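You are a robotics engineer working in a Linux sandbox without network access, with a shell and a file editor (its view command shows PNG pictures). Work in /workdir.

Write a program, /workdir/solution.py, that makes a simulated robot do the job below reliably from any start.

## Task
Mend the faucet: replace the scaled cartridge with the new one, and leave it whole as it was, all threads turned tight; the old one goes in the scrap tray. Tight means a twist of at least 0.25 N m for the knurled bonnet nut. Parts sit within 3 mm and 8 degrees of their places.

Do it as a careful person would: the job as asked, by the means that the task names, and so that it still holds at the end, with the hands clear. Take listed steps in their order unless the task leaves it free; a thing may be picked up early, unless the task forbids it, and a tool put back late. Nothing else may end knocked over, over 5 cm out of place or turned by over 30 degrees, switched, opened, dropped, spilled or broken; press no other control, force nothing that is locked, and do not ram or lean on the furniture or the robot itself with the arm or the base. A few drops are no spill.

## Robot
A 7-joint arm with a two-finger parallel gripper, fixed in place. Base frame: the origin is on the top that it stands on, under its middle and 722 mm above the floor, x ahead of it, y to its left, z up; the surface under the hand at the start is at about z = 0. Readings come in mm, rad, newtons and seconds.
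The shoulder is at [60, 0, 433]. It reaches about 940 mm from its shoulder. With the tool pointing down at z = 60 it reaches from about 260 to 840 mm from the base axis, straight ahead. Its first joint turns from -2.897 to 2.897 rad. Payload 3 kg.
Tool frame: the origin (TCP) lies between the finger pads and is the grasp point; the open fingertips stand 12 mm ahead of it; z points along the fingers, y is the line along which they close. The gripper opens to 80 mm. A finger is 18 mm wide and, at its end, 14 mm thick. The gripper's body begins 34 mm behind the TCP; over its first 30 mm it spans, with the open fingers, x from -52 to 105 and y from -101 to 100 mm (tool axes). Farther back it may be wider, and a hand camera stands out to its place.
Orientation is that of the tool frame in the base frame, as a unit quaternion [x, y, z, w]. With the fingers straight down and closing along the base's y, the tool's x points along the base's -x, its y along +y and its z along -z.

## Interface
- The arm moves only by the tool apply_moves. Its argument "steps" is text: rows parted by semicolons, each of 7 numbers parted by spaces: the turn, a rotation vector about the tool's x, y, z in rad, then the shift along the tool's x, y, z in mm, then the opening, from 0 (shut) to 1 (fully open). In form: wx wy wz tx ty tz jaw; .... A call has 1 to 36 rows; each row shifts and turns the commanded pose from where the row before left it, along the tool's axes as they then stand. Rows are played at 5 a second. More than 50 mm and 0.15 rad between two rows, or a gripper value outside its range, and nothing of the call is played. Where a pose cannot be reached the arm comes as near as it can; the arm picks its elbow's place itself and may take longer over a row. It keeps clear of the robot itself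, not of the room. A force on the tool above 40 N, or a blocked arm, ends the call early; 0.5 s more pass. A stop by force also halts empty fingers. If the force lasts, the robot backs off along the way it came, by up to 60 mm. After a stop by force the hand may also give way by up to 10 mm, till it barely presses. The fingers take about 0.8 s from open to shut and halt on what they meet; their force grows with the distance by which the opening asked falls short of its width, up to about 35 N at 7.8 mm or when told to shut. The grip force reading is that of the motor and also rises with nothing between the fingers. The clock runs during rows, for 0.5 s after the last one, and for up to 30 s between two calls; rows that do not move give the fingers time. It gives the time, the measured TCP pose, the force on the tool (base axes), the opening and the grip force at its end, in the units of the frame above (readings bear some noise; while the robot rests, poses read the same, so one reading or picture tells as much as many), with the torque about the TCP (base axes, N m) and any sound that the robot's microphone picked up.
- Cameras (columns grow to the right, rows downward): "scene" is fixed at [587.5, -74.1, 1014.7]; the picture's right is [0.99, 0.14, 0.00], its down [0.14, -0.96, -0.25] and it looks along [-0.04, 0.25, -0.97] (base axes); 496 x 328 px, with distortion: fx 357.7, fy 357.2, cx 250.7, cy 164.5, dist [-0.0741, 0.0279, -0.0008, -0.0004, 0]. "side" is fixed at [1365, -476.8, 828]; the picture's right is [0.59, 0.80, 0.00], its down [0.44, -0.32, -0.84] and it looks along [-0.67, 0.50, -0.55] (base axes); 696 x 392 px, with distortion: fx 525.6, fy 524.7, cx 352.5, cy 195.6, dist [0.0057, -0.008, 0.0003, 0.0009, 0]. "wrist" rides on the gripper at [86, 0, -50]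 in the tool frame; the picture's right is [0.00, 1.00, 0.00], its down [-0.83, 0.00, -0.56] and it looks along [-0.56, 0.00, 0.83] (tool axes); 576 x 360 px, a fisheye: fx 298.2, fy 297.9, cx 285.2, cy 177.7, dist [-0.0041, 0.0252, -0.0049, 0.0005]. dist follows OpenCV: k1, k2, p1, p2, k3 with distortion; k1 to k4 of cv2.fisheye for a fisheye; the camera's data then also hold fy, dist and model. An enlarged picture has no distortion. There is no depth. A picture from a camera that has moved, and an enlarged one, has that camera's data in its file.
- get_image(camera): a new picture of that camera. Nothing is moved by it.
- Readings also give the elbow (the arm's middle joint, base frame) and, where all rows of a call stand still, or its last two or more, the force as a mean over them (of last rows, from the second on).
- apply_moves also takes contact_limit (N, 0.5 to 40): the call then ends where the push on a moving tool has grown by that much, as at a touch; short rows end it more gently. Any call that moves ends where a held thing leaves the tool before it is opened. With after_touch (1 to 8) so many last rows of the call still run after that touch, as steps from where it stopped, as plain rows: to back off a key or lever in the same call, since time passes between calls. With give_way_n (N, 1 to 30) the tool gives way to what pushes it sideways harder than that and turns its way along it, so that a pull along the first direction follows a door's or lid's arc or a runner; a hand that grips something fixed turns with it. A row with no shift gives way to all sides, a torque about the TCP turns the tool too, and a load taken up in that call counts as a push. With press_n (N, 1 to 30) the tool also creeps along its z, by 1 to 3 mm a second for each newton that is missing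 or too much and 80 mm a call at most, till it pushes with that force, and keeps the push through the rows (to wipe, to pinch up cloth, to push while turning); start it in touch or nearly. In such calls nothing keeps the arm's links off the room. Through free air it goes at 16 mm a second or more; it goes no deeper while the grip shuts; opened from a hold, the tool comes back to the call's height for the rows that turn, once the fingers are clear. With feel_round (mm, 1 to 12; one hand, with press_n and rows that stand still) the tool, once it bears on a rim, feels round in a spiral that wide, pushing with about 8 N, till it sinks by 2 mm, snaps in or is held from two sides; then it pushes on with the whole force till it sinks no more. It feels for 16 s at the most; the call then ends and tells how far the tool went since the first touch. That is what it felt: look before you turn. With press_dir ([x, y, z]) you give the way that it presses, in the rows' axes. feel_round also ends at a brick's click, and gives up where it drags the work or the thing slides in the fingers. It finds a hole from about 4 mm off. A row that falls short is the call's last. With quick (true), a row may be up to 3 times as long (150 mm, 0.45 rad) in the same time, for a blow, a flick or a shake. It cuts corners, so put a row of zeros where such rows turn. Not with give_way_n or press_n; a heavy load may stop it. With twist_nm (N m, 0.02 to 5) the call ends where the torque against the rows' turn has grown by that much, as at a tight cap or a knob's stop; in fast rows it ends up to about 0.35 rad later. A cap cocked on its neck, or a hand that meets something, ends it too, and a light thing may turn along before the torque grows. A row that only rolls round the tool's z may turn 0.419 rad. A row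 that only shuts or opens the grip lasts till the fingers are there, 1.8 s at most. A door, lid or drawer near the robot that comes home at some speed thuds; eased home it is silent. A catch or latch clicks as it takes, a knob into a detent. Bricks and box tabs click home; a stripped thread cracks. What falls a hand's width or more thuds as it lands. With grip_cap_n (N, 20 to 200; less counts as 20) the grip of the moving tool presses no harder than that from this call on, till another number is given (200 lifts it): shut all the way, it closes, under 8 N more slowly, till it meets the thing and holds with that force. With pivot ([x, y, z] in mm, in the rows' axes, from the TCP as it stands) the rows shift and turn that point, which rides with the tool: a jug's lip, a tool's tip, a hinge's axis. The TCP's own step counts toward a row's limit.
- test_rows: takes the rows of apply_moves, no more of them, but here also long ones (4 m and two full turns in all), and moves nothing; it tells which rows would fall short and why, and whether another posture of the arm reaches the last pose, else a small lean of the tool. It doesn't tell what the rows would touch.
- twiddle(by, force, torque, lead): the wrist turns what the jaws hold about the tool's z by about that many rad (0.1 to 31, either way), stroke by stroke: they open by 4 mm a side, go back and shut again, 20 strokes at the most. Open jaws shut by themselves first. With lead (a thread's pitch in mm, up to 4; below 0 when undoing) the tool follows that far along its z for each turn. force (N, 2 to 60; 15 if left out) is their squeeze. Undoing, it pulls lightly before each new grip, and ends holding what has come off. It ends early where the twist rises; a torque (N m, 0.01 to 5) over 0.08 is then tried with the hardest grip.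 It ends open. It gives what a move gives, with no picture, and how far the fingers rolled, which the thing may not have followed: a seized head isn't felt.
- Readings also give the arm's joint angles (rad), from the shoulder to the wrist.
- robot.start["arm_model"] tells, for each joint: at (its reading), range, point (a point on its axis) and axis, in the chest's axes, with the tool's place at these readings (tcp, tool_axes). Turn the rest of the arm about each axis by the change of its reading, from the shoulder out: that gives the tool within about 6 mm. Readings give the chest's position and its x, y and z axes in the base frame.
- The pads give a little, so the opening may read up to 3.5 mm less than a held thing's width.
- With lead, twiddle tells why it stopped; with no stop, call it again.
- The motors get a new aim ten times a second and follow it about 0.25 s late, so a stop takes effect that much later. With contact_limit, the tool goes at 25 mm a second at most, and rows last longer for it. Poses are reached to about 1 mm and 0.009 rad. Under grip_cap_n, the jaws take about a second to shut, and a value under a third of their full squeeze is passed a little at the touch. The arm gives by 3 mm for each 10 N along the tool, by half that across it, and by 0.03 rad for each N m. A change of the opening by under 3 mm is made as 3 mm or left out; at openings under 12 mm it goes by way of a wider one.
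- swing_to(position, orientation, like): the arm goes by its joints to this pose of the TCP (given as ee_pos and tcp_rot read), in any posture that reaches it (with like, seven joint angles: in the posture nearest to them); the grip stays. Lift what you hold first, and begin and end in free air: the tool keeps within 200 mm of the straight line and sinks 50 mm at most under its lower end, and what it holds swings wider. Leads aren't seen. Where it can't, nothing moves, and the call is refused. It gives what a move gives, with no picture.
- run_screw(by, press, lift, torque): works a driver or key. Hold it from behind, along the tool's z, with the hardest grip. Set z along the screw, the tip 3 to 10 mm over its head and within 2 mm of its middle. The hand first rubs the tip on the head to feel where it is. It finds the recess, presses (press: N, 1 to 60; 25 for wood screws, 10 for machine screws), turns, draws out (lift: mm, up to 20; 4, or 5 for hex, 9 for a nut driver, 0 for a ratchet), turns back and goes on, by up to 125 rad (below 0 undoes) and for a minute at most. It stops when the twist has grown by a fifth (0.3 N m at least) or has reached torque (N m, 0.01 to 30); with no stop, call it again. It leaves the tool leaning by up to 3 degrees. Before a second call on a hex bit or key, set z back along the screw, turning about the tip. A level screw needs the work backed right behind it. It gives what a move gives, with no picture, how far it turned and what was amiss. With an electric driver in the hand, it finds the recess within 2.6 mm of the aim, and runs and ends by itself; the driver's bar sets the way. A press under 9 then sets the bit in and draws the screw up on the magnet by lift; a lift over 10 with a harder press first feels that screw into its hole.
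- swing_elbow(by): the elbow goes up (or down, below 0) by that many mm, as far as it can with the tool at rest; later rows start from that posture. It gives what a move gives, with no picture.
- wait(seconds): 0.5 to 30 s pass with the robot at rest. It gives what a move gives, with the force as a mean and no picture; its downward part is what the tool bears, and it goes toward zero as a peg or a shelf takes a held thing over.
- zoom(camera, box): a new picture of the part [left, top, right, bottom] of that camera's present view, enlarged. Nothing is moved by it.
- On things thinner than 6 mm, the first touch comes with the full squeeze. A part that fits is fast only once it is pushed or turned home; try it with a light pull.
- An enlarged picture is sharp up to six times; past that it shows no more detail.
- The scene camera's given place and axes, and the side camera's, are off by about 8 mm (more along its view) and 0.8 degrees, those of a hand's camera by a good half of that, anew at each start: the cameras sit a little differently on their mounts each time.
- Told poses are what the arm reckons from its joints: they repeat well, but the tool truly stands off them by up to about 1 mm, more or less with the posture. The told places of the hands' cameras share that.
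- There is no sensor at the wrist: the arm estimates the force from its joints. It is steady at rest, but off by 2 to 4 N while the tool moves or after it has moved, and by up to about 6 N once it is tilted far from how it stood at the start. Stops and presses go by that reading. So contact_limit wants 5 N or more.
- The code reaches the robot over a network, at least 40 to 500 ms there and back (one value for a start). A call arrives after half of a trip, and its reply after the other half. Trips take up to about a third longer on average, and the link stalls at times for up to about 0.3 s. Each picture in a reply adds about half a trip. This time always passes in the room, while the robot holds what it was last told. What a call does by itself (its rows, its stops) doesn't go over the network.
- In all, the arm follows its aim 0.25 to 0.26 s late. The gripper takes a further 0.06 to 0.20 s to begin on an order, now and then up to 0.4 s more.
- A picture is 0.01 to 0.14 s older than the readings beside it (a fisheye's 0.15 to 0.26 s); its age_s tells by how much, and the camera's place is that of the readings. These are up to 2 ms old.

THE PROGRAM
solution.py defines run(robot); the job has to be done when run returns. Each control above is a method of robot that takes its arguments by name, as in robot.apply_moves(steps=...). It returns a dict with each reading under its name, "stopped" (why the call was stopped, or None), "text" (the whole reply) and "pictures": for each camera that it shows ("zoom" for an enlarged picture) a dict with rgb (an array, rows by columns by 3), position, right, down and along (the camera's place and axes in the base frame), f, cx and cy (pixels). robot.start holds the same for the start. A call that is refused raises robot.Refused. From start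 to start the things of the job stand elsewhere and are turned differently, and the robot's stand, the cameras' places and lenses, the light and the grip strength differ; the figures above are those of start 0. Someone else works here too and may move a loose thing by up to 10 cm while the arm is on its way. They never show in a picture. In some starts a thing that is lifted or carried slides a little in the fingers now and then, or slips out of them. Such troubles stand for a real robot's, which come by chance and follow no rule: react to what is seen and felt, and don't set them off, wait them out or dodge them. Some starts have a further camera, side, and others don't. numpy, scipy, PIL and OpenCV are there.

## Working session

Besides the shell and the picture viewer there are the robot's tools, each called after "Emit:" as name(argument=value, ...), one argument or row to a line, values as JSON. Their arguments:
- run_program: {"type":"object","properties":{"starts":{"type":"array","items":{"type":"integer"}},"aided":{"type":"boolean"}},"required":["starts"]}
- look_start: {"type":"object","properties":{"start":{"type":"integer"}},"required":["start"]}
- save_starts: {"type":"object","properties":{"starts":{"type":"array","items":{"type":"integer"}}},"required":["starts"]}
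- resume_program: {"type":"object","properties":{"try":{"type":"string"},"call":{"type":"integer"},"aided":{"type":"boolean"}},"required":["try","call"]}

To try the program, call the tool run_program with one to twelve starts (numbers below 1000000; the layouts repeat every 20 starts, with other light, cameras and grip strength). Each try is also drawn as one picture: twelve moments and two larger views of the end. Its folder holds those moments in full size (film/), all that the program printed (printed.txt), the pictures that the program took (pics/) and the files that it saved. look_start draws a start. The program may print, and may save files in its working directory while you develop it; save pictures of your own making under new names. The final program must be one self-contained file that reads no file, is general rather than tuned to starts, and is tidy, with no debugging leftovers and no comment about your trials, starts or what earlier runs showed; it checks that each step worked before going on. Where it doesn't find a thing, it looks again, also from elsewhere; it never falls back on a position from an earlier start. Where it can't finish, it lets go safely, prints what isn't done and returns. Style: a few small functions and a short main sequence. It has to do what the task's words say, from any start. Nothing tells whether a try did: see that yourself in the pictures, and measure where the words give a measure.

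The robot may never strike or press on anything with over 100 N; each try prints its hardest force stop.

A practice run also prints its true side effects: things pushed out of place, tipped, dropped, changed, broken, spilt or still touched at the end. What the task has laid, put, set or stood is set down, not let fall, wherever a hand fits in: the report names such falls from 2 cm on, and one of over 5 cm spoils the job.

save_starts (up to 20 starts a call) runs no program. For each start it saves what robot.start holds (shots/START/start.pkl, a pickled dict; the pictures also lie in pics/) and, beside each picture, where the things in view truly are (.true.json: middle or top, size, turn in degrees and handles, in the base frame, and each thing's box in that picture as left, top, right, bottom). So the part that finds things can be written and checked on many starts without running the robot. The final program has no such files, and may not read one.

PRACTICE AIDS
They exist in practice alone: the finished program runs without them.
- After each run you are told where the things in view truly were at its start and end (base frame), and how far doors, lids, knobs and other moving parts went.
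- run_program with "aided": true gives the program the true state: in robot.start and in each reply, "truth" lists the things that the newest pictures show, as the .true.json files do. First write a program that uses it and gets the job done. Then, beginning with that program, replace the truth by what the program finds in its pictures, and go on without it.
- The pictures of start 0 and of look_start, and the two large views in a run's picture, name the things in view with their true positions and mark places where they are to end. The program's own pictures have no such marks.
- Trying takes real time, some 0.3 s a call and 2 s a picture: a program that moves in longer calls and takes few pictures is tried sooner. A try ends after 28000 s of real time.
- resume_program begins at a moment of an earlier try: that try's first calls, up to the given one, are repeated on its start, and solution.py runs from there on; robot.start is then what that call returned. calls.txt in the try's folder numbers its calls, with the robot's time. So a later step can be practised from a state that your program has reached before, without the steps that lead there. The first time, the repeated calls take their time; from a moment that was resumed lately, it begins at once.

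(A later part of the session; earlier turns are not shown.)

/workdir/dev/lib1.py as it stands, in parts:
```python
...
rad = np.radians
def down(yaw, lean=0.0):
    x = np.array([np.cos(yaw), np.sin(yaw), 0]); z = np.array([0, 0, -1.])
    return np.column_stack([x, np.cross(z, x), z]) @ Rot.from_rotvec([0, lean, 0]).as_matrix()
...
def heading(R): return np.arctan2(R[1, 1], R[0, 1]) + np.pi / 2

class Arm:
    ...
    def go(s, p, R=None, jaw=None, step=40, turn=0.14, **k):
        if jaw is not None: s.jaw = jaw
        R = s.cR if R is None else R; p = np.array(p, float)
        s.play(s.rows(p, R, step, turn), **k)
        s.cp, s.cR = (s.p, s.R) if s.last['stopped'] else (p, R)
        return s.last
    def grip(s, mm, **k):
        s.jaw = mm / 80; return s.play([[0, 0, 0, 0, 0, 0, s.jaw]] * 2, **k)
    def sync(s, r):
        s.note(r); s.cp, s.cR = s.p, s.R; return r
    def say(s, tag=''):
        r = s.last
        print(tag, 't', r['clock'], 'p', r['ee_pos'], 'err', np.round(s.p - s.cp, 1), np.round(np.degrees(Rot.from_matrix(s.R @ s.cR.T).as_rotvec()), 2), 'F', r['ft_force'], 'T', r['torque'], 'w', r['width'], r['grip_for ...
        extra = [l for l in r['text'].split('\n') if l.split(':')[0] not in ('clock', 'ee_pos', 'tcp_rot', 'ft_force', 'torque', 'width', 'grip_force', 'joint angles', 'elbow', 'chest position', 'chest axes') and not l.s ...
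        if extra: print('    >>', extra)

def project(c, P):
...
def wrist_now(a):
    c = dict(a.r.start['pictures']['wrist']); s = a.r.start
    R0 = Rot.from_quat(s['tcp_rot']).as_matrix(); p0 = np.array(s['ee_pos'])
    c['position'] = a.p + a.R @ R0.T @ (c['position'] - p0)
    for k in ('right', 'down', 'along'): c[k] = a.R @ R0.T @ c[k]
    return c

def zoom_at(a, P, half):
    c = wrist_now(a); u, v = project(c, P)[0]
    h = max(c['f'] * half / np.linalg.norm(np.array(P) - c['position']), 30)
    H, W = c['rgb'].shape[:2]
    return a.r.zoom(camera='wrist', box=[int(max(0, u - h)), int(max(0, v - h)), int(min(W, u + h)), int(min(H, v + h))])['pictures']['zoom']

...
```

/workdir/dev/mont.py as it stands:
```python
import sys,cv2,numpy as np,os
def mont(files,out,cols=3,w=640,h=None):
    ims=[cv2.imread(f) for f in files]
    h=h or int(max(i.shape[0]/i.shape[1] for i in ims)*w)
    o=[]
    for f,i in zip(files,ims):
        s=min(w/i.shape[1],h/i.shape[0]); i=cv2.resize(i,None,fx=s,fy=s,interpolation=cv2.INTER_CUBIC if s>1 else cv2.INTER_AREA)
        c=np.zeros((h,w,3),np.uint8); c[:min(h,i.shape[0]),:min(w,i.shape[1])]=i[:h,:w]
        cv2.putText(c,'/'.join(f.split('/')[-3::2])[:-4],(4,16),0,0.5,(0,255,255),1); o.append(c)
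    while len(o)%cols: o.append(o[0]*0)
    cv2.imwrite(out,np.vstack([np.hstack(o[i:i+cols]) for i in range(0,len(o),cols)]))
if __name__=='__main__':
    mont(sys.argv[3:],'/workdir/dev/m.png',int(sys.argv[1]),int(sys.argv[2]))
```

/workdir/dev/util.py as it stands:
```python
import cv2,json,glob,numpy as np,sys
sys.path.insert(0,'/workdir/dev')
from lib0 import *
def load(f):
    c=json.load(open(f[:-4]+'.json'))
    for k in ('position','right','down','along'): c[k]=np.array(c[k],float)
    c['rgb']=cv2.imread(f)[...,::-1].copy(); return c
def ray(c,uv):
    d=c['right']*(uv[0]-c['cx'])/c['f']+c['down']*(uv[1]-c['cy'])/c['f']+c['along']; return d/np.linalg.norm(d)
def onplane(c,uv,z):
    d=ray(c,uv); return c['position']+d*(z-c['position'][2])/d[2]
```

View /workdir/dev/m.png

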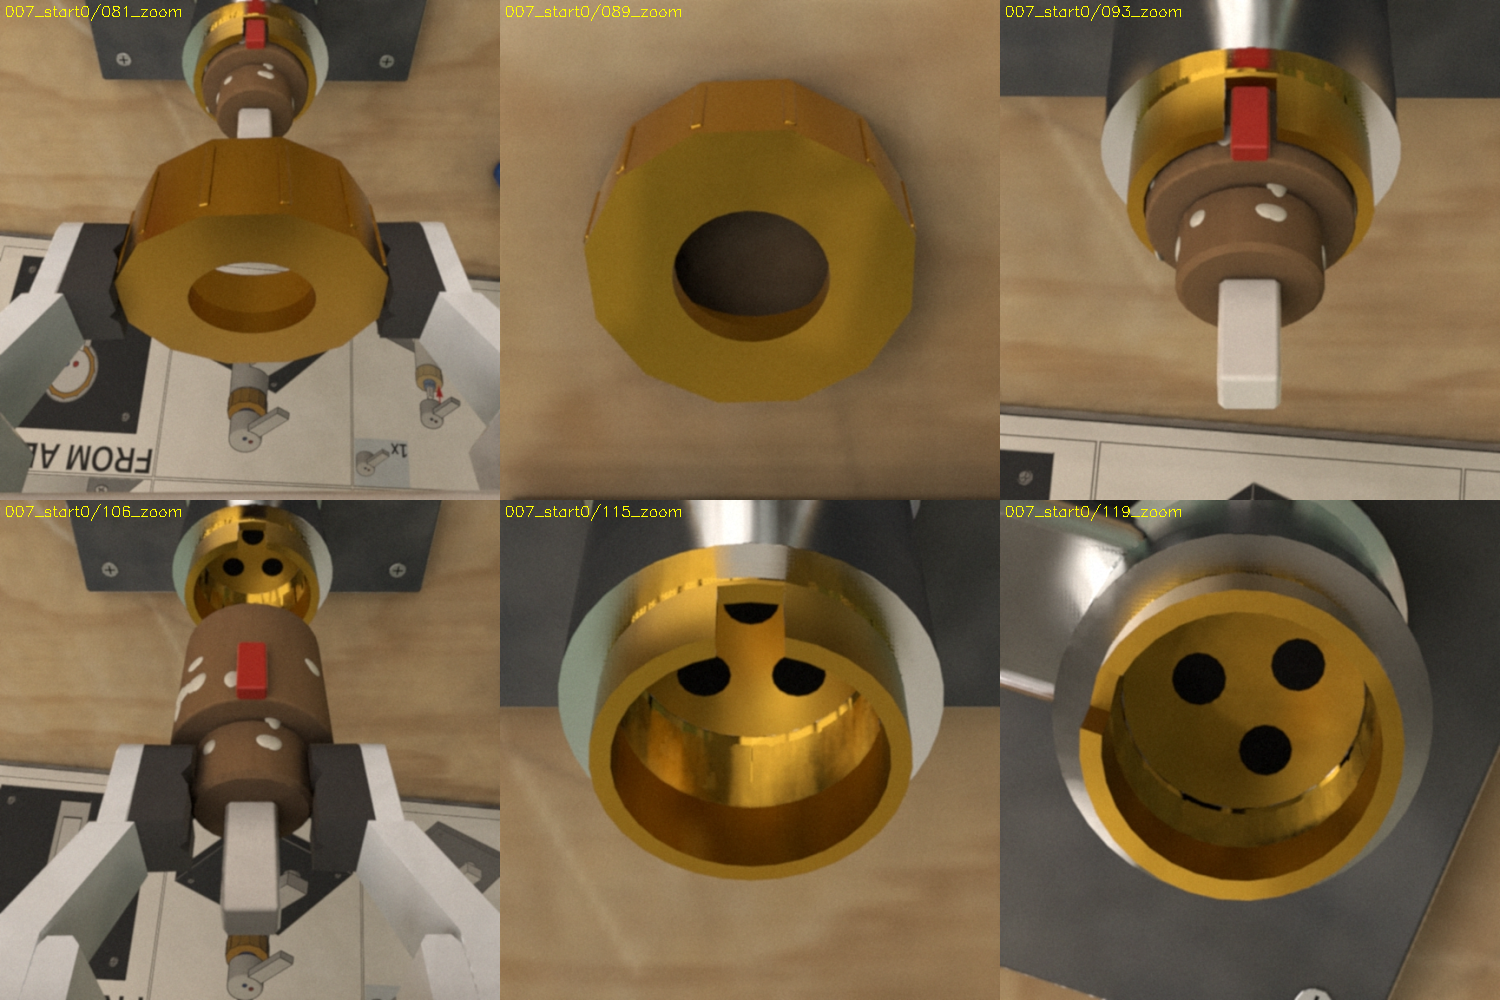

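```bash
cd /workdir; tail -1 runs/007*/calls.txt; cat dev/lib1.py > solution.py; cat >> solution.py <<'E'

def fine(a, p, R):
    a.go(p, R)
    for i in range(2):
        a.go(a.cp + (p - a.p), Rot.from_rotvec(Rot.from_matrix(R @ a.R.T).as_rotvec()).as_matrix() @ a.cR)
    print('fine', np.round(a.p - p, 2))

def run(robot):
    a = Arm(robot); F = np.array([530, 165, 0.]); C = np.array([348, 300, 0.]); a.jaw = 0.6
    a.go(C + [0, 0, 220], down(rad(143))); fine(a, C + [0, 0, 70], a.cR); a.go(a.cp - [0, 0, 23]); a.grip(0); a.say('grip')
    a.go(C + [0, 0, 170]); a.go(F + [0, 0, 170], down(rad(270))); fine(a, F + [0, 0, 150], a.cR); a.grip(0); zoom_at(a, a.p - [0, 0, 35], 45)
    a.go(a.cp - [0, 0, 45], step=2, contact_limit=6); a.say('in')
    for i in range(3): a.go(a.cp - [0, 0, 2]); a.say('push')
    a.go(a.cp + [0, 0, 5])
    a.grip(50); a.go(F + [0, 0, 200]); zoom_at(a, F + [0, 0, 100], 40)
    N = np.array([561, -20, 0.])
    a.go(N + [0, 0, 200], down(rad(227)), jaw=1); fine(a, N + [0, 0, 40], a.cR); a.go(a.cp - [0, 0, 24]); a.grip(0); a.say('grip')
    a.go(N + [0, 0, 170]); a.go(F + [0, 0, 170], down(rad(270))); fine(a, F + [0, 0, 150], a.cR)
    a.go(a.cp - [0, 0, 50], step=2, contact_limit=6); a.say('on')
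    for i in range(2): a.go(a.cp - [0, 0, 1.5]); a.say('push')
    a.go(a.cp + [0, 0, 2]); a.say()
    for i in range(6):
        a.sync(robot.twiddle(by=6.28, lead=1.5, force=20, torque=0.4)); a.say('tw')
        if 'stopped' in a.last['text']: break
    a.jaw = 1; a.go(F + [0, 0, 200]); zoom_at(a, F + [0, 0, 100], 40)
E
```

```text
98 217.4 s zoom
```

Emit:
resume_program(
  try="007_start0",
  call=98,
)

```text
start 0: the program crashed; ended at 233 s after 12 calls; force stops 0; side effects: wj cartridge is still touched; picture: runs/008_start0/film.png
truly, at the start (base frame, mm): new cartridge middle [348.0, 300.0, 32.0], turned -127.0 degrees; knurled bonnet nut middle [530.0, 165.0, 93.0], turned 0.0 degrees; faucet lever middle [530.0, 132.0, 129.0], turned 0.0 degrees; scrap tray top [800.0, 145.0, 4.0], turned 0.0 degrees; faucet leaflet middle [533.0, 495.0, 133.0], turned -9.0 degrees
truly, at the end (base frame, mm): new cartridge middle [531.0, 166.0, 135.0], turned -1.0 degrees; knurled bonnet nut middle [561.0, -20.0, 10.0], turned 137.0 degrees; faucet lever middle [400.0, -13.0, 18.0], turned 0.0 degrees; scaled cartridge middle [800.0, 144.0, 36.0], turned 0.0 degrees; scrap tray top [800.0, 145.0, 4.0], turned 0.0 degrees; scrap tray middle [800.0, 145.0, 14.0], turned 0.0 degrees; faucet leaflet middle [533.0, 495.0, 133.0], turned -9.0 degrees
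fine [-0.4  0.8 -0.3]
grip t 224.9 p [347.3, 300.4, 47.2] err [ 0.1 -0.1  0. ] [-0.29  0.22  0.06] F [-0.2, -3.2, 0.5] T [0.33, -0.15, 0.15] w 22.7 34.9 q [ 0.75  0.63  0.    2.52 -0.24 -0.    1.64]
    >> ['mean force: [-0.14, -3.09, 0.54]']
fine [0.1 0.4 0.3]
Traceback (most recent call last):
  File "solution.py", line 89, in run
    a.go(C + [0, 0, 170]); a.go(F + [0, 0, 170], down(rad(270))); fine(a, F + [0, 0, 150], a.cR); a.grip(0); zoom_at(a, a.p - [0, 0, 35], 45)
                                                                                                             ~~~~~~~^^^^^^^^^^^^^^^^^^^^^^^^^
  File "solution.py", line 70, in zoom_at
    c = wrist_now(a); u, v = project(c, P)[0]
  File "solution.py", line 63, in wrist_now
    c = dict(a.r.start['pictures']['wrist']); s = a.r.start
             ~~~~~~~~~~~~~~~~~~~~~^^^^^^^^^
KeyError: 'wrist'
```

```bash
cd /workdir; cat runs/008*/printed.txt | grep -v 'commanded pose now\|>> ..mean force[^,]*,[^,]*,[^,]*$' | sed 's/ q \[.*//' | cut -c1-300 | head -16
```

```text
fine [-0.4  0.8 -0.3]
grip t 224.9 p [347.3, 300.4, 47.2] err [ 0.1 -0.1  0. ] [-0.29  0.22  0.06] F [-0.2, -3.2, 0.5] T [0.33, -0.15, 0.15] w 22.7 34.9
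fine [0.1 0.4 0.3]
Traceback (most recent call last):
  File "solution.py", line 89, in run
    a.go(C + [0, 0, 170]); a.go(F + [0, 0, 170], down(rad(270))); fine(a, F + [0, 0, 150], a.cR); a.grip(0); zoom_at(a, a.p - [0, 0, 35], 45)
                                                                                                             ~~~~~~~^^^^^^^^^^^^^^^^^^^^^^^^^
  File "solution.py", line 70, in zoom_at
    c = wrist_now(a); u, v = project(c, P)[0]
  File "solution.py", line 63, in wrist_now
    c = dict(a.r.start['pictures']['wrist']); s = a.r.start
             ~~~~~~~~~~~~~~~~~~~~~^^^^^^^^^
```

```bash
cd /workdir; sed -i "s/c = dict(a.r.start\['pictures'\]\['wrist'\]); s = a.r.start/s = a.ref = getattr(a, 'ref', None) or a.r.get_image(camera='wrist'); c = dict(s['pictures']['wrist']); print(s.keys())/" solution.py dev/lib1.py; sed -i "s/R0 = Rot.from_quat(s\['tcp_rot'\]).as_matrix(); p0 = np.array(s\['ee_pos'\])/R0, p0 = a.ref0 = getattr(a, 'ref0', None) or (a.R, a.p)/" solution.py dev/lib1.py
```

```text
(no output)
```

Emit:
resume_program(
  try="007_start0",
  call=98,
)

```text
start 0: the program ran to its end; ended at 360 s after 43 calls; force stops 0; side effects: none; picture: runs/009_start0/film.png
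truly, at the start (base frame, mm): new cartridge middle [348.0, 300.0, 32.0], turned -127.0 degrees; knurled bonnet nut middle [530.0, 165.0, 93.0], turned 0.0 degrees; faucet lever middle [530.0, 132.0, 129.0], turned 0.0 degrees; scrap tray top [800.0, 145.0, 4.0], turned 0.0 degrees; faucet leaflet middle [533.0, 495.0, 133.0], turned -9.0 degrees
truly, at the end (base frame, mm): new cartridge middle [530.0, 163.0, 98.0], turned 1.0 degrees; knurled bonnet nut middle [530.0, 165.0, 93.0], turned 179.0 degrees; faucet lever middle [400.0, -13.0, 18.0], turned 0.0 degrees; scaled cartridge middle [800.0, 144.0, 36.0], turned 0.0 degrees; scrap tray top [800.0, 145.0, 4.0], turned 0.0 degrees; scrap tray middle [800.0, 145.0, 14.0], turned 0.0 degrees; faucet leaflet middle [533.0, 495.0, 133.0], turned -9.0 degrees
3  0.4] [-0.16 -0.    0.  ] F [0.9, -4.0, 0.2] T [0.05, -0.17, 0.03] w 22.7 34.4 q [-0.1   0.5   0.36  2.35 -0.5   0.37 -0.87]
dict_keys(['stopped', 'text', 'taken', 'pictures'])
fine [-0.9  0.1 -0.4]
grip t 248.0 p [560.4, -20.5, 16.0] err [ 0.2  0.8 -0.4] [ 0.3  -0.12 -0.02] F [0.4, -0.9, 0.5] T [-0.04, -0.04, 0.13] w 53.8 35.1 q [-0.18  0.81  0.07  2.2  -0.38  0.14 -0.57]
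    >> ['mean force: [0.57, -0.74, 0.6]']
fine [-0.5  0.4  0.6]
STOP stopped in row 25: the force on the tool changed by as much as was asked; the commanded pose now lies on the row's line, as far along as the tool got
on t 258.9 p [529.5, 164.7, 104.1] err [0. 0. 0.] [0. 0. 0.] F [-1.0, -0.1, 1.7] T [0.02, -0.03, 0.08] w 53.8 35.3 q [-0.04  0.57  0.3   2.32 -0.56  0.31 -0.82]
    >> ["stopped in row 25: the force on the tool changed by as much as was asked; the commanded pose now lies on the row's line, as far along as the tool got"]
push t 259.6 p [529.5, 164.7, 104.1] err [0.  0.  1.5] [0. 0. 0.] F [-1.7, -0.5, 4.4] T [0.01, -0.03, 0.12] w 53.8 34.4 q [-0.04  0.57  0.3   2.32 -0.56  0.31 -0.82]
push t 260.4 p [529.6, 164.7, 104.1] err [0.1 0.  3. ] [0. 0. 0.] F [-3.5, -1.3, 9.4] T [-0.02, -0.01, 0.1] w 53.8 34.9 q [-0.04  0.58  0.3   2.32 -0.56  0.31 -0.82]
 t 261.1 p [529.5, 164.7, 104.1] err [0. 0. 1.] [0. 0. 0.] F [-1.9, -0.6, 4.9] T [-0.02, -0.02, 0.1] w 53.8 34.9 q [-0.04  0.57  0.3   2.32 -0.56  0.31 -0.82]
tw t 280.1 p [529.6, 164.8, 103.0] err [0. 0. 0.] [0. 0. 0.] F [-0.4, -1.3, -1.0] T [0.13, -0.16, 0.1] w 68.8 0.0 q [ 0.65  0.57 -0.25  2.32  0.46  0.3   1.58]
    >> ['mean force: [-0.5, -1.15, -0.86]', 'fingers rolled: 6.283', 'strokes: 3']
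tw t 308.4 p [529.6, 165.3, 102.7] err [0. 0. 0.] [0. 0. 0.] F [-0.1, -4.3, 0.0] T [0.5, -0.11, 0.05] w 68.8 0.1 q [ 0.67  0.57 -0.26  2.32  0.48  0.3   1.55]
    >> ['mean force: [-0.22, -3.87, -0.09]', 'fingers rolled: 6.283', 'strokes: 3']
tw t 336.1 p [529.7, 164.5, 101.3] err [0. 0. 0.] [0. 0. 0.] F [-2.0, -2.2, -0.5] T [0.18, -0.27, 0.08] w 68.8 0.0 q [ 0.67  0.58 -0.26  2.32  0.51  0.3   1.54]
    >> ['mean force: [-1.9, -2.05, -0.51]', 'fingers rolled: 6.283', 'strokes: 3']
tw t 358.6 p [529.7, 165.1, 100.9] err [0. 0. 0.] [0. 0. 0.] F [-0.7, -1.3, -0.4] T [0.2, -0.15, 0.01] w 68.2 0.1 q [ 0.06  0.57  0.21  2.33 -0.42  0.28 -0.66]
    >> ['mean force: [-0.89, -1.19, -0.55]', 'fingers rolled: 0.035', 'strokes: 2', 'stopped: the twist at the wrist rose to the torque asked for']
dict_keys(['stopped', 'text', 'taken', 'pictures'])
```

```bash
cd /workdir; cat runs/009*/printed.txt | grep -v 'commanded pose now\|>> ..mean force[^,]*,[^,]*,[^,]*$' | sed 's/ q \[.*//' | cut -c1-300 | head -16; tail -1 runs/009*/calls.txt
```

```text
fine [ 0.1 -0.1 -0.3]
grip t 225.1 p [347.9, 300.2, 46.7] err [ 0.2 -0.4  0. ] [0.25 0.04 0.03] F [-1.2, -2.2, -0.3] T [0.36, -0.18, 0.08] w 22.7 35.0
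fine [ 0.3  0.3 -0.2]
dict_keys(['stopped', 'text', 'taken', 'pictures'])
in t 235.8 p [529.7, 164.2, 139.3] err [0. 0. 0.] [0. 0. 0.] F [-0.3, -0.6, 0.2] T [0.04, -0.13, 0.02] w 22.7 34.8
push t 236.5 p [529.8, 164.0, 138.9] err [ 0.1 -0.2  1.6] [-0.   -0.   -0.16] F [-1.1, -3.7, 5.4] T [-0.03, -0.14, 0.05] w 22.7 34.7
push t 237.3 p [529.5, 164.0, 136.1] err [-0.2 -0.2  0.8] [-0.16 -0.    0.  ] F [0.1, -3.5, 1.1] T [-0.1, -0.31, 0.11] w 22.7 35.0
push t 238.0 p [529.3, 163.9, 133.7] err [-0.4 -0.3  0.4] [-0.16 -0.    0.  ] F [0.9, -4.0, 0.2] T [0.05, -0.17, 0.03] w 22.7 34.4
dict_keys(['stopped', 'text', 'taken', 'pictures'])
fine [-0.9  0.1 -0.4]
grip t 248.0 p [560.4, -20.5, 16.0] err [ 0.2  0.8 -0.4] [ 0.3  -0.12 -0.02] F [0.4, -0.9, 0.5] T [-0.04, -0.04, 0.13] w 53.8 35.1
fine [-0.5  0.4  0.6]
on t 258.9 p [529.5, 164.7, 104.1] err [0. 0. 0.] [0. 0. 0.] F [-1.0, -0.1, 1.7] T [0.02, -0.03, 0.08] w 53.8 35.3
push t 259.6 p [529.5, 164.7, 104.1] err [0.  0.  1.5] [0. 0. 0.] F [-1.7, -0.5, 4.4] T [0.01, -0.03, 0.12] w 53.8 34.4
push t 260.4 p [529.6, 164.7, 104.1] err [0.1 0.  3. ] [0. 0. 0.] F [-3.5, -1.3, 9.4] T [-0.02, -0.01, 0.1] w 53.8 34.9
 t 261.1 p [529.5, 164.7, 104.1] err [0. 0. 1.] [0. 0. 0.] F [-1.9, -0.6, 4.9] T [-0.02, -0.02, 0.1] w 53.8 34.9
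141 360.1 s zoom
```

```bash
cd /workdir; sed -i 's/; print(s.keys())//' dev/lib1.py; cat >> dev/lib1.py <<'E'

def fine(a, p, R):
    a.go(p, R)
    for i in range(2):
        a.go(a.cp + (p - a.p), Rot.from_rotvec(Rot.from_matrix(R @ a.R.T).as_rotvec()).as_matrix() @ a.cR)
E
cat dev/lib1.py > solution.py; cat >> solution.py <<'E'

def run(robot):
    a = Arm(robot); F = np.array([530, 165, 0.]); a.jaw = 1
    fine(a, F + [0, 0, 140], down(rad(270))); a.go(a.cp - [0, 0, 41]); a.grip(0, grip_cap_n=200); a.say('grip')
    def tz(tag):
        r = a.last; print(tag, 'cmd %.2f got %.2f' % (np.degrees(heading(a.cR)), np.degrees(heading(a.R))), r['torque'], r['ft_force'], r['width'], r['ee_pos'][2], [l for l in r['text'].split('\n') if 'heard' in l])
    for i in range(8): a.go(a.cp, down(heading(a.cR) + 0.015)); tz('undo')
    for i in range(2): a.go(a.cp, down(heading(a.cR) + 0.2)); tz('undo')
    for i in range(4): a.go(a.cp, down(heading(a.cR) - 0.1)); tz('do')
    for i in range(30): a.go(a.cp, down(heading(a.cR) - 0.03)); tz('do')
E
```

```text
(no output)
```

Emit:
resume_program(
  try="009_start0",
  call=141,
)

```text
start 0: the program ran to its end; ended at 399 s after 49 calls; force stops 0; side effects: wj bonnet is still touched; picture: runs/010_start0/film.png
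truly, at the start (base frame, mm): new cartridge middle [348.0, 300.0, 32.0], turned -127.0 degrees; knurled bonnet nut middle [530.0, 165.0, 93.0], turned 0.0 degrees; faucet lever middle [530.0, 132.0, 129.0], turned 0.0 degrees; scrap tray top [800.0, 145.0, 4.0], turned 0.0 degrees; faucet leaflet middle [533.0, 495.0, 133.0], turned -9.0 degrees
truly, at the end (base frame, mm): new cartridge middle [530.0, 163.0, 98.0], turned 0.0 degrees; knurled bonnet nut middle [530.0, 165.0, 93.0], turned 171.0 degrees; faucet lever middle [400.0, -13.0, 18.0], turned 0.0 degrees; scaled cartridge middle [800.0, 144.0, 36.0], turned 0.0 degrees; scrap tray top [800.0, 145.0, 4.0], turned 0.0 degrees; scrap tray middle [800.0, 145.0, 14.0], turned 0.0 degrees; faucet leaflet middle [533.0, 495.0, 133.0], turned -9.0 degrees
 cmd -71.99 got -70.88 [0.38, -0.55, 0.34] [-3.7, -1.9, -0.4] 51.8 98.5 []
do cmd -77.72 got -76.10 [0.28, -0.58, 0.4] [-3.7, -0.4, 1.3] 51.8 98.5 []
do cmd -83.45 got -81.40 [0.23, -0.32, 1.02] [-6.3, -0.6, 2.4] 51.8 98.5 []
do cmd -85.17 got -83.19 [0.17, -0.35, 0.99] [-4.6, -0.6, 0.1] 52.5 98.5 []
do cmd -86.89 got -84.81 [0.15, -0.37, 0.93] [-3.8, -3.9, 1.2] 52.5 98.4 []
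do cmd -88.61 got -86.68 [-0.18, -0.31, 0.89] [-4.8, -1.1, 0.6] 52.8 98.4 []
do cmd 269.68 got -88.54 [0.21, -0.37, 0.9] [-3.0, -3.8, 0.3] 53.1 98.3 []
do cmd 267.96 got 269.51 [0.03, -0.01, 0.94] [-3.5, -1.9, 1.4] 53.4 98.3 []
do cmd 266.24 got 267.57 [0.14, 0.19, 0.81] [-2.5, -1.9, -0.9] 53.4 98.3 []
do cmd 264.52 got 266.11 [0.27, 0.07, 0.8] [-6.1, -2.8, 1.8] 53.8 98.3 []
do cmd 262.80 got 264.32 [0.33, -0.14, 0.78] [-5.0, -4.4, 0.2] 53.8 98.3 []
do cmd 261.08 got 262.46 [0.21, -0.46, 0.61] [-3.9, -2.6, -0.1] 53.8 98.2 []
do cmd 259.36 got 260.67 [0.28, -0.3, 0.45] [-2.6, -3.7, -0.9] 53.8 98.3 []
do cmd 257.64 got 258.72 [0.23, 0.17, 0.65] [-2.9, -3.5, -0.7] 53.8 98.4 []
do cmd 255.92 got 256.93 [0.21, 0.05, 0.52] [0.6, -0.5, -2.7] 53.4 98.4 []
do cmd 254.21 got 254.79 [0.14, -0.46, 0.2] [-1.8, -2.5, -1.4] 53.1 98.3 []
do cmd 252.49 got 253.17 [0.29, -0.61, 0.24] [-5.1, -1.7, 0.2] 53.1 98.4 []
do cmd 250.77 got 251.29 [0.29, 0.42, 0.18] [0.1, -2.0, 0.8] 52.8 98.5 []
do cmd 249.05 got 249.64 [0.04, -0.31, 0.12] [-1.6, 2.1, -2.0] 52.5 98.5 []
do cmd 247.33 got 247.98 [0.08, -0.25, 0.38] [0.4, -0.9, -0.7] 51.8 98.5 []
do cmd 245.61 got 247.16 [0.48, 0.16, 0.95] [-0.8, -1.9, -0.6] 51.8 98.5 []
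do cmd 243.89 got 245.60 [0.35, 0.0, 0.99] [-0.6, -1.9, -0.2] 52.2 98.5 []
do cmd 242.17 got 244.01 [0.48, 0.24, 0.88] [-0.2, -2.3, 0.1] 52.5 98.4 []
do cmd 240.45 got 242.52 [-0.12, -0.23, 0.82] [1.7, -1.1, 0.0] 52.8 98.4 []
do cmd 238.74 got 240.41 [0.32, -0.11, 0.88] [-0.5, -1.8, -0.9] 53.1 98.5 []
do cmd 237.02 got 238.57 [0.21, -0.21, 0.96] [-2.5, -2.9, 0.8] 53.4 98.4 []
do cmd 235.30 got 237.13 [0.04, -0.17, 0.74] [1.1, -2.3, -0.6] 53.4 98.5 []
do cmd 233.58 got 235.03 [0.52, 0.04, 0.73] [-0.5, -1.0, 2.9] 53.8 98.3 []
do cmd 231.86 got 233.23 [0.22, -0.28, 0.84] [-1.1, -1.8, 0.7] 53.8 98.4 []
do cmd 230.14 got 231.44 [-0.18, -0.54, 0.46] [0.4, -0.6, -1.0] 53.8 98.4 []
do cmd 228.42 got 229.80 [0.35, 0.09, 0.67] [0.4, -1.2, 0.1] 53.8 98.4 []
do cmd 226.70 got 227.65 [0.45, -0.03, 0.64] [0.3, -1.5, 0.5] 53.8 98.4 []
do cmd 224.98 got 226.01 [-0.01, -0.37, 0.42] [-0.9, -3.5, -0.3] 53.4 98.4 []
```

```bash
cd /workdir; cat runs/010*/printed.txt | head -18 | cut -c1-200
```

```text
grip t 365.8 p [529.4, 165.1, 98.9] err [-0.8  0.2 -0.2] [-0.08  0.08  0.41] F [-1.1, -0.6, 1.0] T [0.13, 0.28, 0.36] w 53.8 35.1 q [ 0.01  0.58  0.25  2.32 -0.49  0.28 -0.88]
    >> ['mean force: [-0.26, -1.14, -0.14]']
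undo cmd -89.47 got -89.84 [0.14, 0.28, 0.17] [-1.0, -0.4, 1.0] 53.8 98.9 []
undo cmd -88.61 got -89.35 [0.28, 0.23, -0.16] [-4.1, -2.1, 2.7] 53.8 98.9 []
undo cmd -87.75 got -88.54 [0.28, 0.0, -0.39] [-3.6, -1.5, 3.2] 53.8 98.9 []
undo cmd -86.89 got -87.57 [0.34, -0.58, -0.47] [-4.4, 1.1, 0.3] 53.8 98.8 []
undo cmd -86.03 got -86.68 [0.23, -0.43, -0.51] [-3.2, 1.8, 0.2] 53.4 98.8 []
undo cmd -85.17 got -85.70 [0.21, -0.51, -0.41] [-4.0, 0.8, -0.6] 53.4 98.8 []
undo cmd -84.31 got -84.73 [0.24, 0.21, -0.25] [-2.8, -1.8, 2.0] 53.4 98.7 []
undo cmd -83.45 got -84.09 [0.21, -0.32, -0.24] [-2.8, -0.1, 0.4] 53.4 98.7 []
undo cmd -71.99 got -72.50 [-0.18, 0.38, -0.21] [-3.4, 1.7, 2.3] 51.8 98.6 []
undo cmd -60.53 got -60.41 [-0.02, 0.45, 0.14] [-1.0, 0.1, 2.3] 51.8 98.6 []
do cmd -66.26 got -65.76 [0.16, -0.05, 0.04] [-3.9, 0.4, 0.9] 51.8 98.6 []
do cmd -71.99 got -70.88 [0.38, -0.55, 0.34] [-3.7, -1.9, -0.4] 51.8 98.5 []
do cmd -77.72 got -76.10 [0.28, -0.58, 0.4] [-3.7, -0.4, 1.3] 51.8 98.5 []
do cmd -83.45 got -81.40 [0.23, -0.32, 1.02] [-6.3, -0.6, 2.4] 51.8 98.5 []
do cmd -85.17 got -83.19 [0.17, -0.35, 0.99] [-4.6, -0.6, 0.1] 52.5 98.5 []
do cmd -86.89 got -84.81 [0.15, -0.37, 0.93] [-3.8, -3.9, 1.2] 52.5 98.4 []
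```

```bash
cd /workdir; cat dev/lib1.py > solution.py; cat >> solution.py <<'E'

def run(robot):
    a = Arm(robot); F = np.array([530, 165, 0.]); a.jaw = 1; L = np.array([400, 20, 0.])
    a.go(L + [0, 0, 200], down(rad(270))); fine(a, L + [0, 0, 50], down(rad(270))); a.go(a.cp - [0, 0, 35]); a.grip(0); a.say('grip')
    a.go(L + [0, 0, 170]); a.go(F + [0, 0, 170]); fine(a, F + [0, 0, 152], down(rad(270)))
    a.go(a.cp - [0, 0, 35], step=2, contact_limit=6); a.say('touch')
    for i in range(14):
        a.go(a.cp - [0, 0, 1.5]); r = a.last; print(r['ee_pos'], round(a.cp[2], 1), r['ft_force'], [l for l in r['text'].split('\n') if 'heard' in l])
        if r['ft_force'][2] > 36 or r['stopped']: break
    a.go([*a.cp[:2], a.p[2]]); a.say()
    a.go(a.cp + [0, 0, 3]); a.say('tug')
    a.go(a.cp - [0, 0, 3])
    a.grip(80); a.go(F + [0, 0, 220])
E
```

```text
(no output)
```

Emit:
resume_program(
  try="009_start0",
  call=141,
)

```text
start 0: the program ran to its end; ended at 390 s after 31 calls; force stops 0; side effects: none; picture: runs/011_start0/film.png
truly, at the start (base frame, mm): new cartridge middle [348.0, 300.0, 32.0], turned -127.0 degrees; knurled bonnet nut middle [530.0, 165.0, 93.0], turned 0.0 degrees; faucet lever middle [530.0, 132.0, 129.0], turned 0.0 degrees; scrap tray top [800.0, 145.0, 4.0], turned 0.0 degrees; faucet leaflet middle [533.0, 495.0, 133.0], turned -9.0 degrees
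truly, at the end (base frame, mm): new cartridge middle [530.0, 163.0, 98.0], turned 1.0 degrees; knurled bonnet nut middle [530.0, 165.0, 93.0], turned 179.0 degrees; faucet lever middle [530.0, 132.0, 130.0], turned 0.0 degrees; scaled cartridge middle [800.0, 144.0, 36.0], turned 0.0 degrees; scrap tray top [800.0, 145.0, 4.0], turned 0.0 degrees; scrap tray middle [800.0, 145.0, 14.0], turned 0.0 degrees; faucet leaflet middle [533.0, 495.0, 133.0], turned -9.0 degrees
grip t 367.0 p [399.8, 20.0, 15.0] err [-0.3 -0.5 -0.3] [-0.08  0.08  0.41] F [0.9, -2.3, 1.1] T [0.21, -0.09, 0.06] w 44.2 34.9 q [ 0.16  0.74 -0.2   2.64 -0.53 -0.27 -1.04]
    >> ['mean force: [1.0, -2.28, 1.07]']
STOP stopped in row 8: the force on the tool changed by as much as was asked; the commanded pose now lies on the row's line, as far along as the tool got
touch t 374.3 p [529.8, 164.9, 141.8] err [0. 0. 0.] [0. 0. 0.] F [-0.3, -2.0, -1.3] T [0.25, -0.27, 0.02] w 44.2 35.3 q [-0.07  0.47  0.35  2.36 -0.43  0.37 -0.93]
    >> ["stopped in row 8: the force on the tool changed by as much as was asked; the commanded pose now lies on the row's line, as far along as the tool got"]
[529.8, 164.8, 140.1] 140.3 [0.3, -2.4, -1.0] []
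[529.7, 164.9, 138.5] 138.8 [-1.2, -1.3, -2.0] []
[529.5, 164.9, 137.1] 137.3 [-0.5, -1.9, -2.9] []
[529.6, 164.8, 135.6] 135.8 [-0.4, -1.0, -0.4] []
[529.5, 164.8, 134.2] 134.3 [-0.6, -0.2, 0.2] []
[529.6, 164.9, 132.9] 132.8 [0.9, -1.0, -0.2] []
[529.4, 165.1, 131.4] 131.3 [-0.9, -0.8, 0.2] []
[529.5, 164.9, 129.7] 129.8 [0.0, -2.4, 0.9] []
[529.4, 164.7, 128.3] 128.3 [-0.3, -2.0, -0.5] []
[529.5, 164.9, 127.1] 126.8 [1.8, -1.2, -1.4] []
[529.7, 164.9, 127.0] 125.3 [-1.2, -1.7, 4.8] []
[529.7, 164.9, 127.0] 123.8 [-2.7, -2.1, 7.4] []
[529.7, 164.9, 127.0] 122.3 [-3.9, -2.6, 10.3] []
[529.8, 164.9, 126.9] 120.8 [-5.5, -3.1, 15.2] []
 t 385.5 p [529.7, 164.9, 127.1] err [-0.1  0.   0.2] [0. 0. 0.] F [-0.1, -0.9, 0.2] T [0.09, -0.08, 0.13] w 44.2 35.2 q [-0.05  0.51  0.32  2.35 -0.46  0.34 -0.9 ]
tug t 386.2 p [529.5, 164.8, 129.5] err [-0.3 -0.1 -0.4] [-0.    0.16  0.  ] F [0.6, -2.0, -2.2] T [0.23, -0.12, -0.04] w 44.2 35.0 q [-0.05  0.5   0.32  2.35 -0.46  0.35 -0.91]
```

```bash
cd /workdir; sed -i 's/for i in range(14):/for i in range(26):/; s/a.go(a.cp - \[0, 0, 1.5\]); r = a.last; print/a.go(a.cp - [0, 0, 1.5]); r = a.last; i > 11 and print/' solution.py
```

```text
(no output)
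```

Emit:
resume_program(
  try="009_start0",
  call=141,
)

```text
start 0: the program ran to its end; ended at 394 s after 37 calls; force stops 1, the hardest at 41 N; side effects: none; picture: runs/012_start0/film.png
truly, at the start (base frame, mm): new cartridge middle [348.0, 300.0, 32.0], turned -127.0 degrees; knurled bonnet nut middle [530.0, 165.0, 93.0], turned 0.0 degrees; faucet lever middle [530.0, 132.0, 129.0], turned 0.0 degrees; scrap tray top [800.0, 145.0, 4.0], turned 0.0 degrees; faucet leaflet middle [533.0, 495.0, 133.0], turned -9.0 degrees
truly, at the end (base frame, mm): new cartridge middle [530.0, 163.0, 98.0], turned 1.0 degrees; knurled bonnet nut middle [530.0, 165.0, 93.0], turned 179.0 degrees; faucet lever middle [530.0, 132.0, 129.0], turned 0.0 degrees; scaled cartridge middle [800.0, 144.0, 36.0], turned 0.0 degrees; scrap tray top [800.0, 145.0, 4.0], turned 0.0 degrees; scrap tray middle [800.0, 145.0, 14.0], turned 0.0 degrees; faucet leaflet middle [533.0, 495.0, 133.0], turned -9.0 degrees
grip t 367.0 p [399.8, 20.0, 15.0] err [-0.3 -0.5 -0.3] [-0.08  0.08  0.41] F [0.9, -2.3, 1.1] T [0.21, -0.09, 0.06] w 44.2 34.9 q [ 0.16  0.74 -0.2   2.64 -0.53 -0.27 -1.04]
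    >> ['mean force: [1.0, -2.28, 1.07]']
STOP stopped in row 8: the force on the tool changed by as much as was asked; the commanded pose now lies on the row's line, as far along as the tool got
touch t 374.3 p [529.8, 164.9, 141.8] err [0. 0. 0.] [0. 0. 0.] F [-0.3, -2.0, -1.3] T [0.25, -0.27, 0.02] w 44.2 35.3 q [-0.07  0.47  0.35  2.36 -0.43  0.37 -0.93]
    >> ["stopped in row 8: the force on the tool changed by as much as was asked; the commanded pose now lies on the row's line, as far along as the tool got"]
[529.7, 164.9, 127.0] 122.3 [-3.9, -2.6, 10.3] []
[529.8, 164.9, 126.9] 120.8 [-5.5, -3.1, 15.2] []
[529.8, 164.9, 126.9] 119.3 [-6.7, -3.7, 17.9] []
[529.8, 165.0, 126.8] 117.8 [-8.3, -4.3, 22.8] []
[529.8, 165.0, 126.8] 116.3 [-9.5, -4.7, 25.7] []
[529.6, 164.8, 125.9] 114.8 [-13.4, -8.5, 30.4] ['heard: snap']
[529.6, 164.8, 125.9] 113.3 [-12.1, -7.8, 31.4] []
STOP stopped in row 1: the force on the tool passed its limit at 41 N (the readings are from after the stop); the commanded pose is now the measured one
[529.6, 164.8, 125.9] 125.9 [-2.0, -1.9, 1.2] []
 t 390.2 p [529.6, 164.8, 125.9] err [0. 0. 0.] [0. 0. 0.] F [-1.3, -2.0, 1.1] T [0.23, -0.26, 0.26] w 44.2 35.0 q [-0.04  0.51  0.31  2.35 -0.47  0.34 -0.9 ]
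    >> ['mean force: [-1.39, -2.08, 0.98]', 'stops so far: 1, the hardest at 41 N']
tug t 391.0 p [529.6, 164.8, 125.9] err [ 0.  0. -3.] [0. 0. 0.] F [2.1, -0.6, -7.6] T [0.27, -0.28, 0.26] w 44.2 34.5 q [-0.04  0.51  0.31  2.35 -0.47  0.34 -0.9 ]
    >> ['stops so far: 1, the hardest at 41 N']
```

```bash
cd /workdir
cat dev/lib1.py > solution.py; cat >> solution.py <<'E'

def run(robot):
    a = Arm(robot); P = np.array([700, -60, 200.]); side = robot.start['pictures']['side']
    for h in (143.6 + 90, 143.6, 143.6 + 180):
        a.go(P, down(rad(h), 0)); a.grip(80); a.say()
        u, v = project(side, P + [0, 0, 90])[0]
        robot.zoom(camera='side', box=[int(u - 110), int(v - 70), int(u + 110), int(v + 70)])
    robot.zoom(camera='side', box=[120, 60, 320, 210])
    robot.zoom(camera='scene', box=[0, 100, 200, 280])
    for p, h, l in (([450, 100, 500], 180, 0.5), ([450, 100, 500], 270, 0.3), ([450, 100, 500], 360, 0.0)):
        a.go(p, down(rad(h), l)); a.grip(80); a.say(); robot.get_image(camera='wrist')
E
```

```text
(no output)
```

Emit:
run_program(
  starts=[0],
  aided=true,
)

```text
start 0: the program ran to its end; ended at 30 s after 20 calls; force stops 0; side effects: none; picture: runs/013_start0/film.png
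truly, at the start (base frame, mm): new cartridge middle [348.0, 300.0, 32.0], turned -127.0 degrees; knurled bonnet nut middle [530.0, 165.0, 93.0], turned 0.0 degrees; faucet lever middle [530.0, 132.0, 129.0], turned 0.0 degrees; scrap tray top [800.0, 145.0, 4.0], turned 0.0 degrees; faucet leaflet middle [533.0, 495.0, 133.0], turned -9.0 degrees
truly, at the end (base frame, mm): new cartridge middle [348.0, 300.0, 32.0], turned -127.0 degrees; knurled bonnet nut middle [530.0, 165.0, 93.0], turned 0.0 degrees; faucet lever middle [530.0, 132.0, 129.0], turned 0.0 degrees; scrap tray top [800.0, 145.0, 4.0], turned 0.0 degrees
 t 4.5 p [699.2, -60.7, 198.8] err [-0.8 -0.7 -1.2] [ 0.1   0.05 -0.01] F [-1.8, -2.1, -0.4] T [0.11, -0.24, 0.14] w 80.0 0.0 q [ 0.16  0.62 -0.28  1.85  0.25  0.71 -1.19]
    >> ['mean force: [1.27, -1.51, -0.49]']
 t 8.5 p [699.5, -60.6, 199.1] err [-0.5 -0.6 -0.9] [0.04 0.11 0.15] F [-1.3, -2.6, -2.1] T [0.27, -0.27, 0.09] w 80.0 0.1 q [ 0.42  0.69 -0.56  1.83  0.51  0.77  0.22]
    >> ['mean force: [-1.31, -2.68, -2.1]']
 t 14.7 p [699.6, -60.5, 198.8] err [-0.4 -0.5 -1.2] [-0.07  0.14  0.04] F [0.4, -2.3, -0.6] T [0.28, -0.04, 0.07] w 80.0 0.0 q [-0.11  0.6   0.02  1.85 -0.02  0.7  -2.58]
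    >> ['mean force: [0.43, -2.32, -0.53]']
 t 20.9 p [449.2, 99.5, 498.9] err [-0.8 -0.5 -1.1] [-0.03 -0.05  0.36] F [0.4, -1.1, -0.1] T [0.16, -0.12, -0.02] w 80.0 0.1 q [ 0.3  -0.16 -0.1   2.04  0.08  1.76  0.2 ]
    >> ['mean force: [0.43, -1.09, -0.08]']
 t 25.0 p [449.3, 99.5, 499.1] err [-0.7 -0.5 -0.9] [-0.31 -0.09 -0.07] F [-1.2, -2.1, 0.4] T [0.24, -0.27, 0.28] w 80.0 0.1 q [ 0.55 -0.43 -0.14  2.33 -0.34  1.38 -1.06]
    >> ['mean force: [-1.25, -2.12, 0.41]']
 t 29.4 p [449.2, 99.5, 498.8] err [-0.8 -0.5 -1.2] [-0.23  0.11  0.  ] F [-0.3, -2.1, 0.8] T [0.2, -0.13, 0.13] w 80.0 0.0 q [ 0.9  -0.58 -0.54  2.38 -0.3   1.3  -2.62]
    >> ['mean force: [-0.3, -2.13, 0.76]']
```

```bash
cd /workdir; rm -f dev/m.png; cat > dev/t.py <<'E'
from util import *
fs=sorted(glob.glob('runs/013_start0/pics/*.png'))[3:]
def box(im,c,T,R,lo,hi,col):
    C=np.array([[x,y,z] for x in(lo[0],hi[0]) for y in(lo[1],hi[1]) for z in(lo[2],hi[2])]); uv=project(c,T+C@R.T).astype(int)
    for i in range(8):
        for b in (1,2,4):
            if not i&b: cv2.line(im,tuple(uv[i]),tuple(uv[i|b]),col,1)
out=[]
for i,f in enumerate(fs):
    c=load(f); im=c['rgb'][...,::-1].copy()
    if i<3:
        R=down(rad((233.6,143.6,323.6)[i])); T=np.array([700,-60,200.])
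        box(im,c,T,R,(-25,-101,-100),(25,101,-34),(0,255,0)); box(im,c,T,R,(65,-20,-80),(106,20,-34),(0,0,255))
    elif i<5: box(im,c,np.zeros(3),np.eye(3),(-160,-165,70),(170,165,100),(0,255,0))
    cv2.imwrite(f'dev/o{i}.png',im); out.append(f'dev/o{i}.png')
from mont import mont; mont(out,'dev/m.png',3,620,400)
E
python3 dev/t.py
```

```text
Traceback (most recent call last):
  File "/workdir/dev/t.py", line 12, in <module>
    R=down(rad((233.6,143.6,323.6)[i])); T=np.array([700,-60,200.])
           ^^^
NameError: name 'rad' is not defined. Did you mean: 'ray'?
```

View /workdir/dev/m.png

```text
The path /workdir/dev/m.png does not exist. Please provide a valid path.
```

```bash
cd /workdir; sed -i 's/from lib0/from lib1/' dev/util.py; python3 dev/t.py
```

```text
(no output)
```

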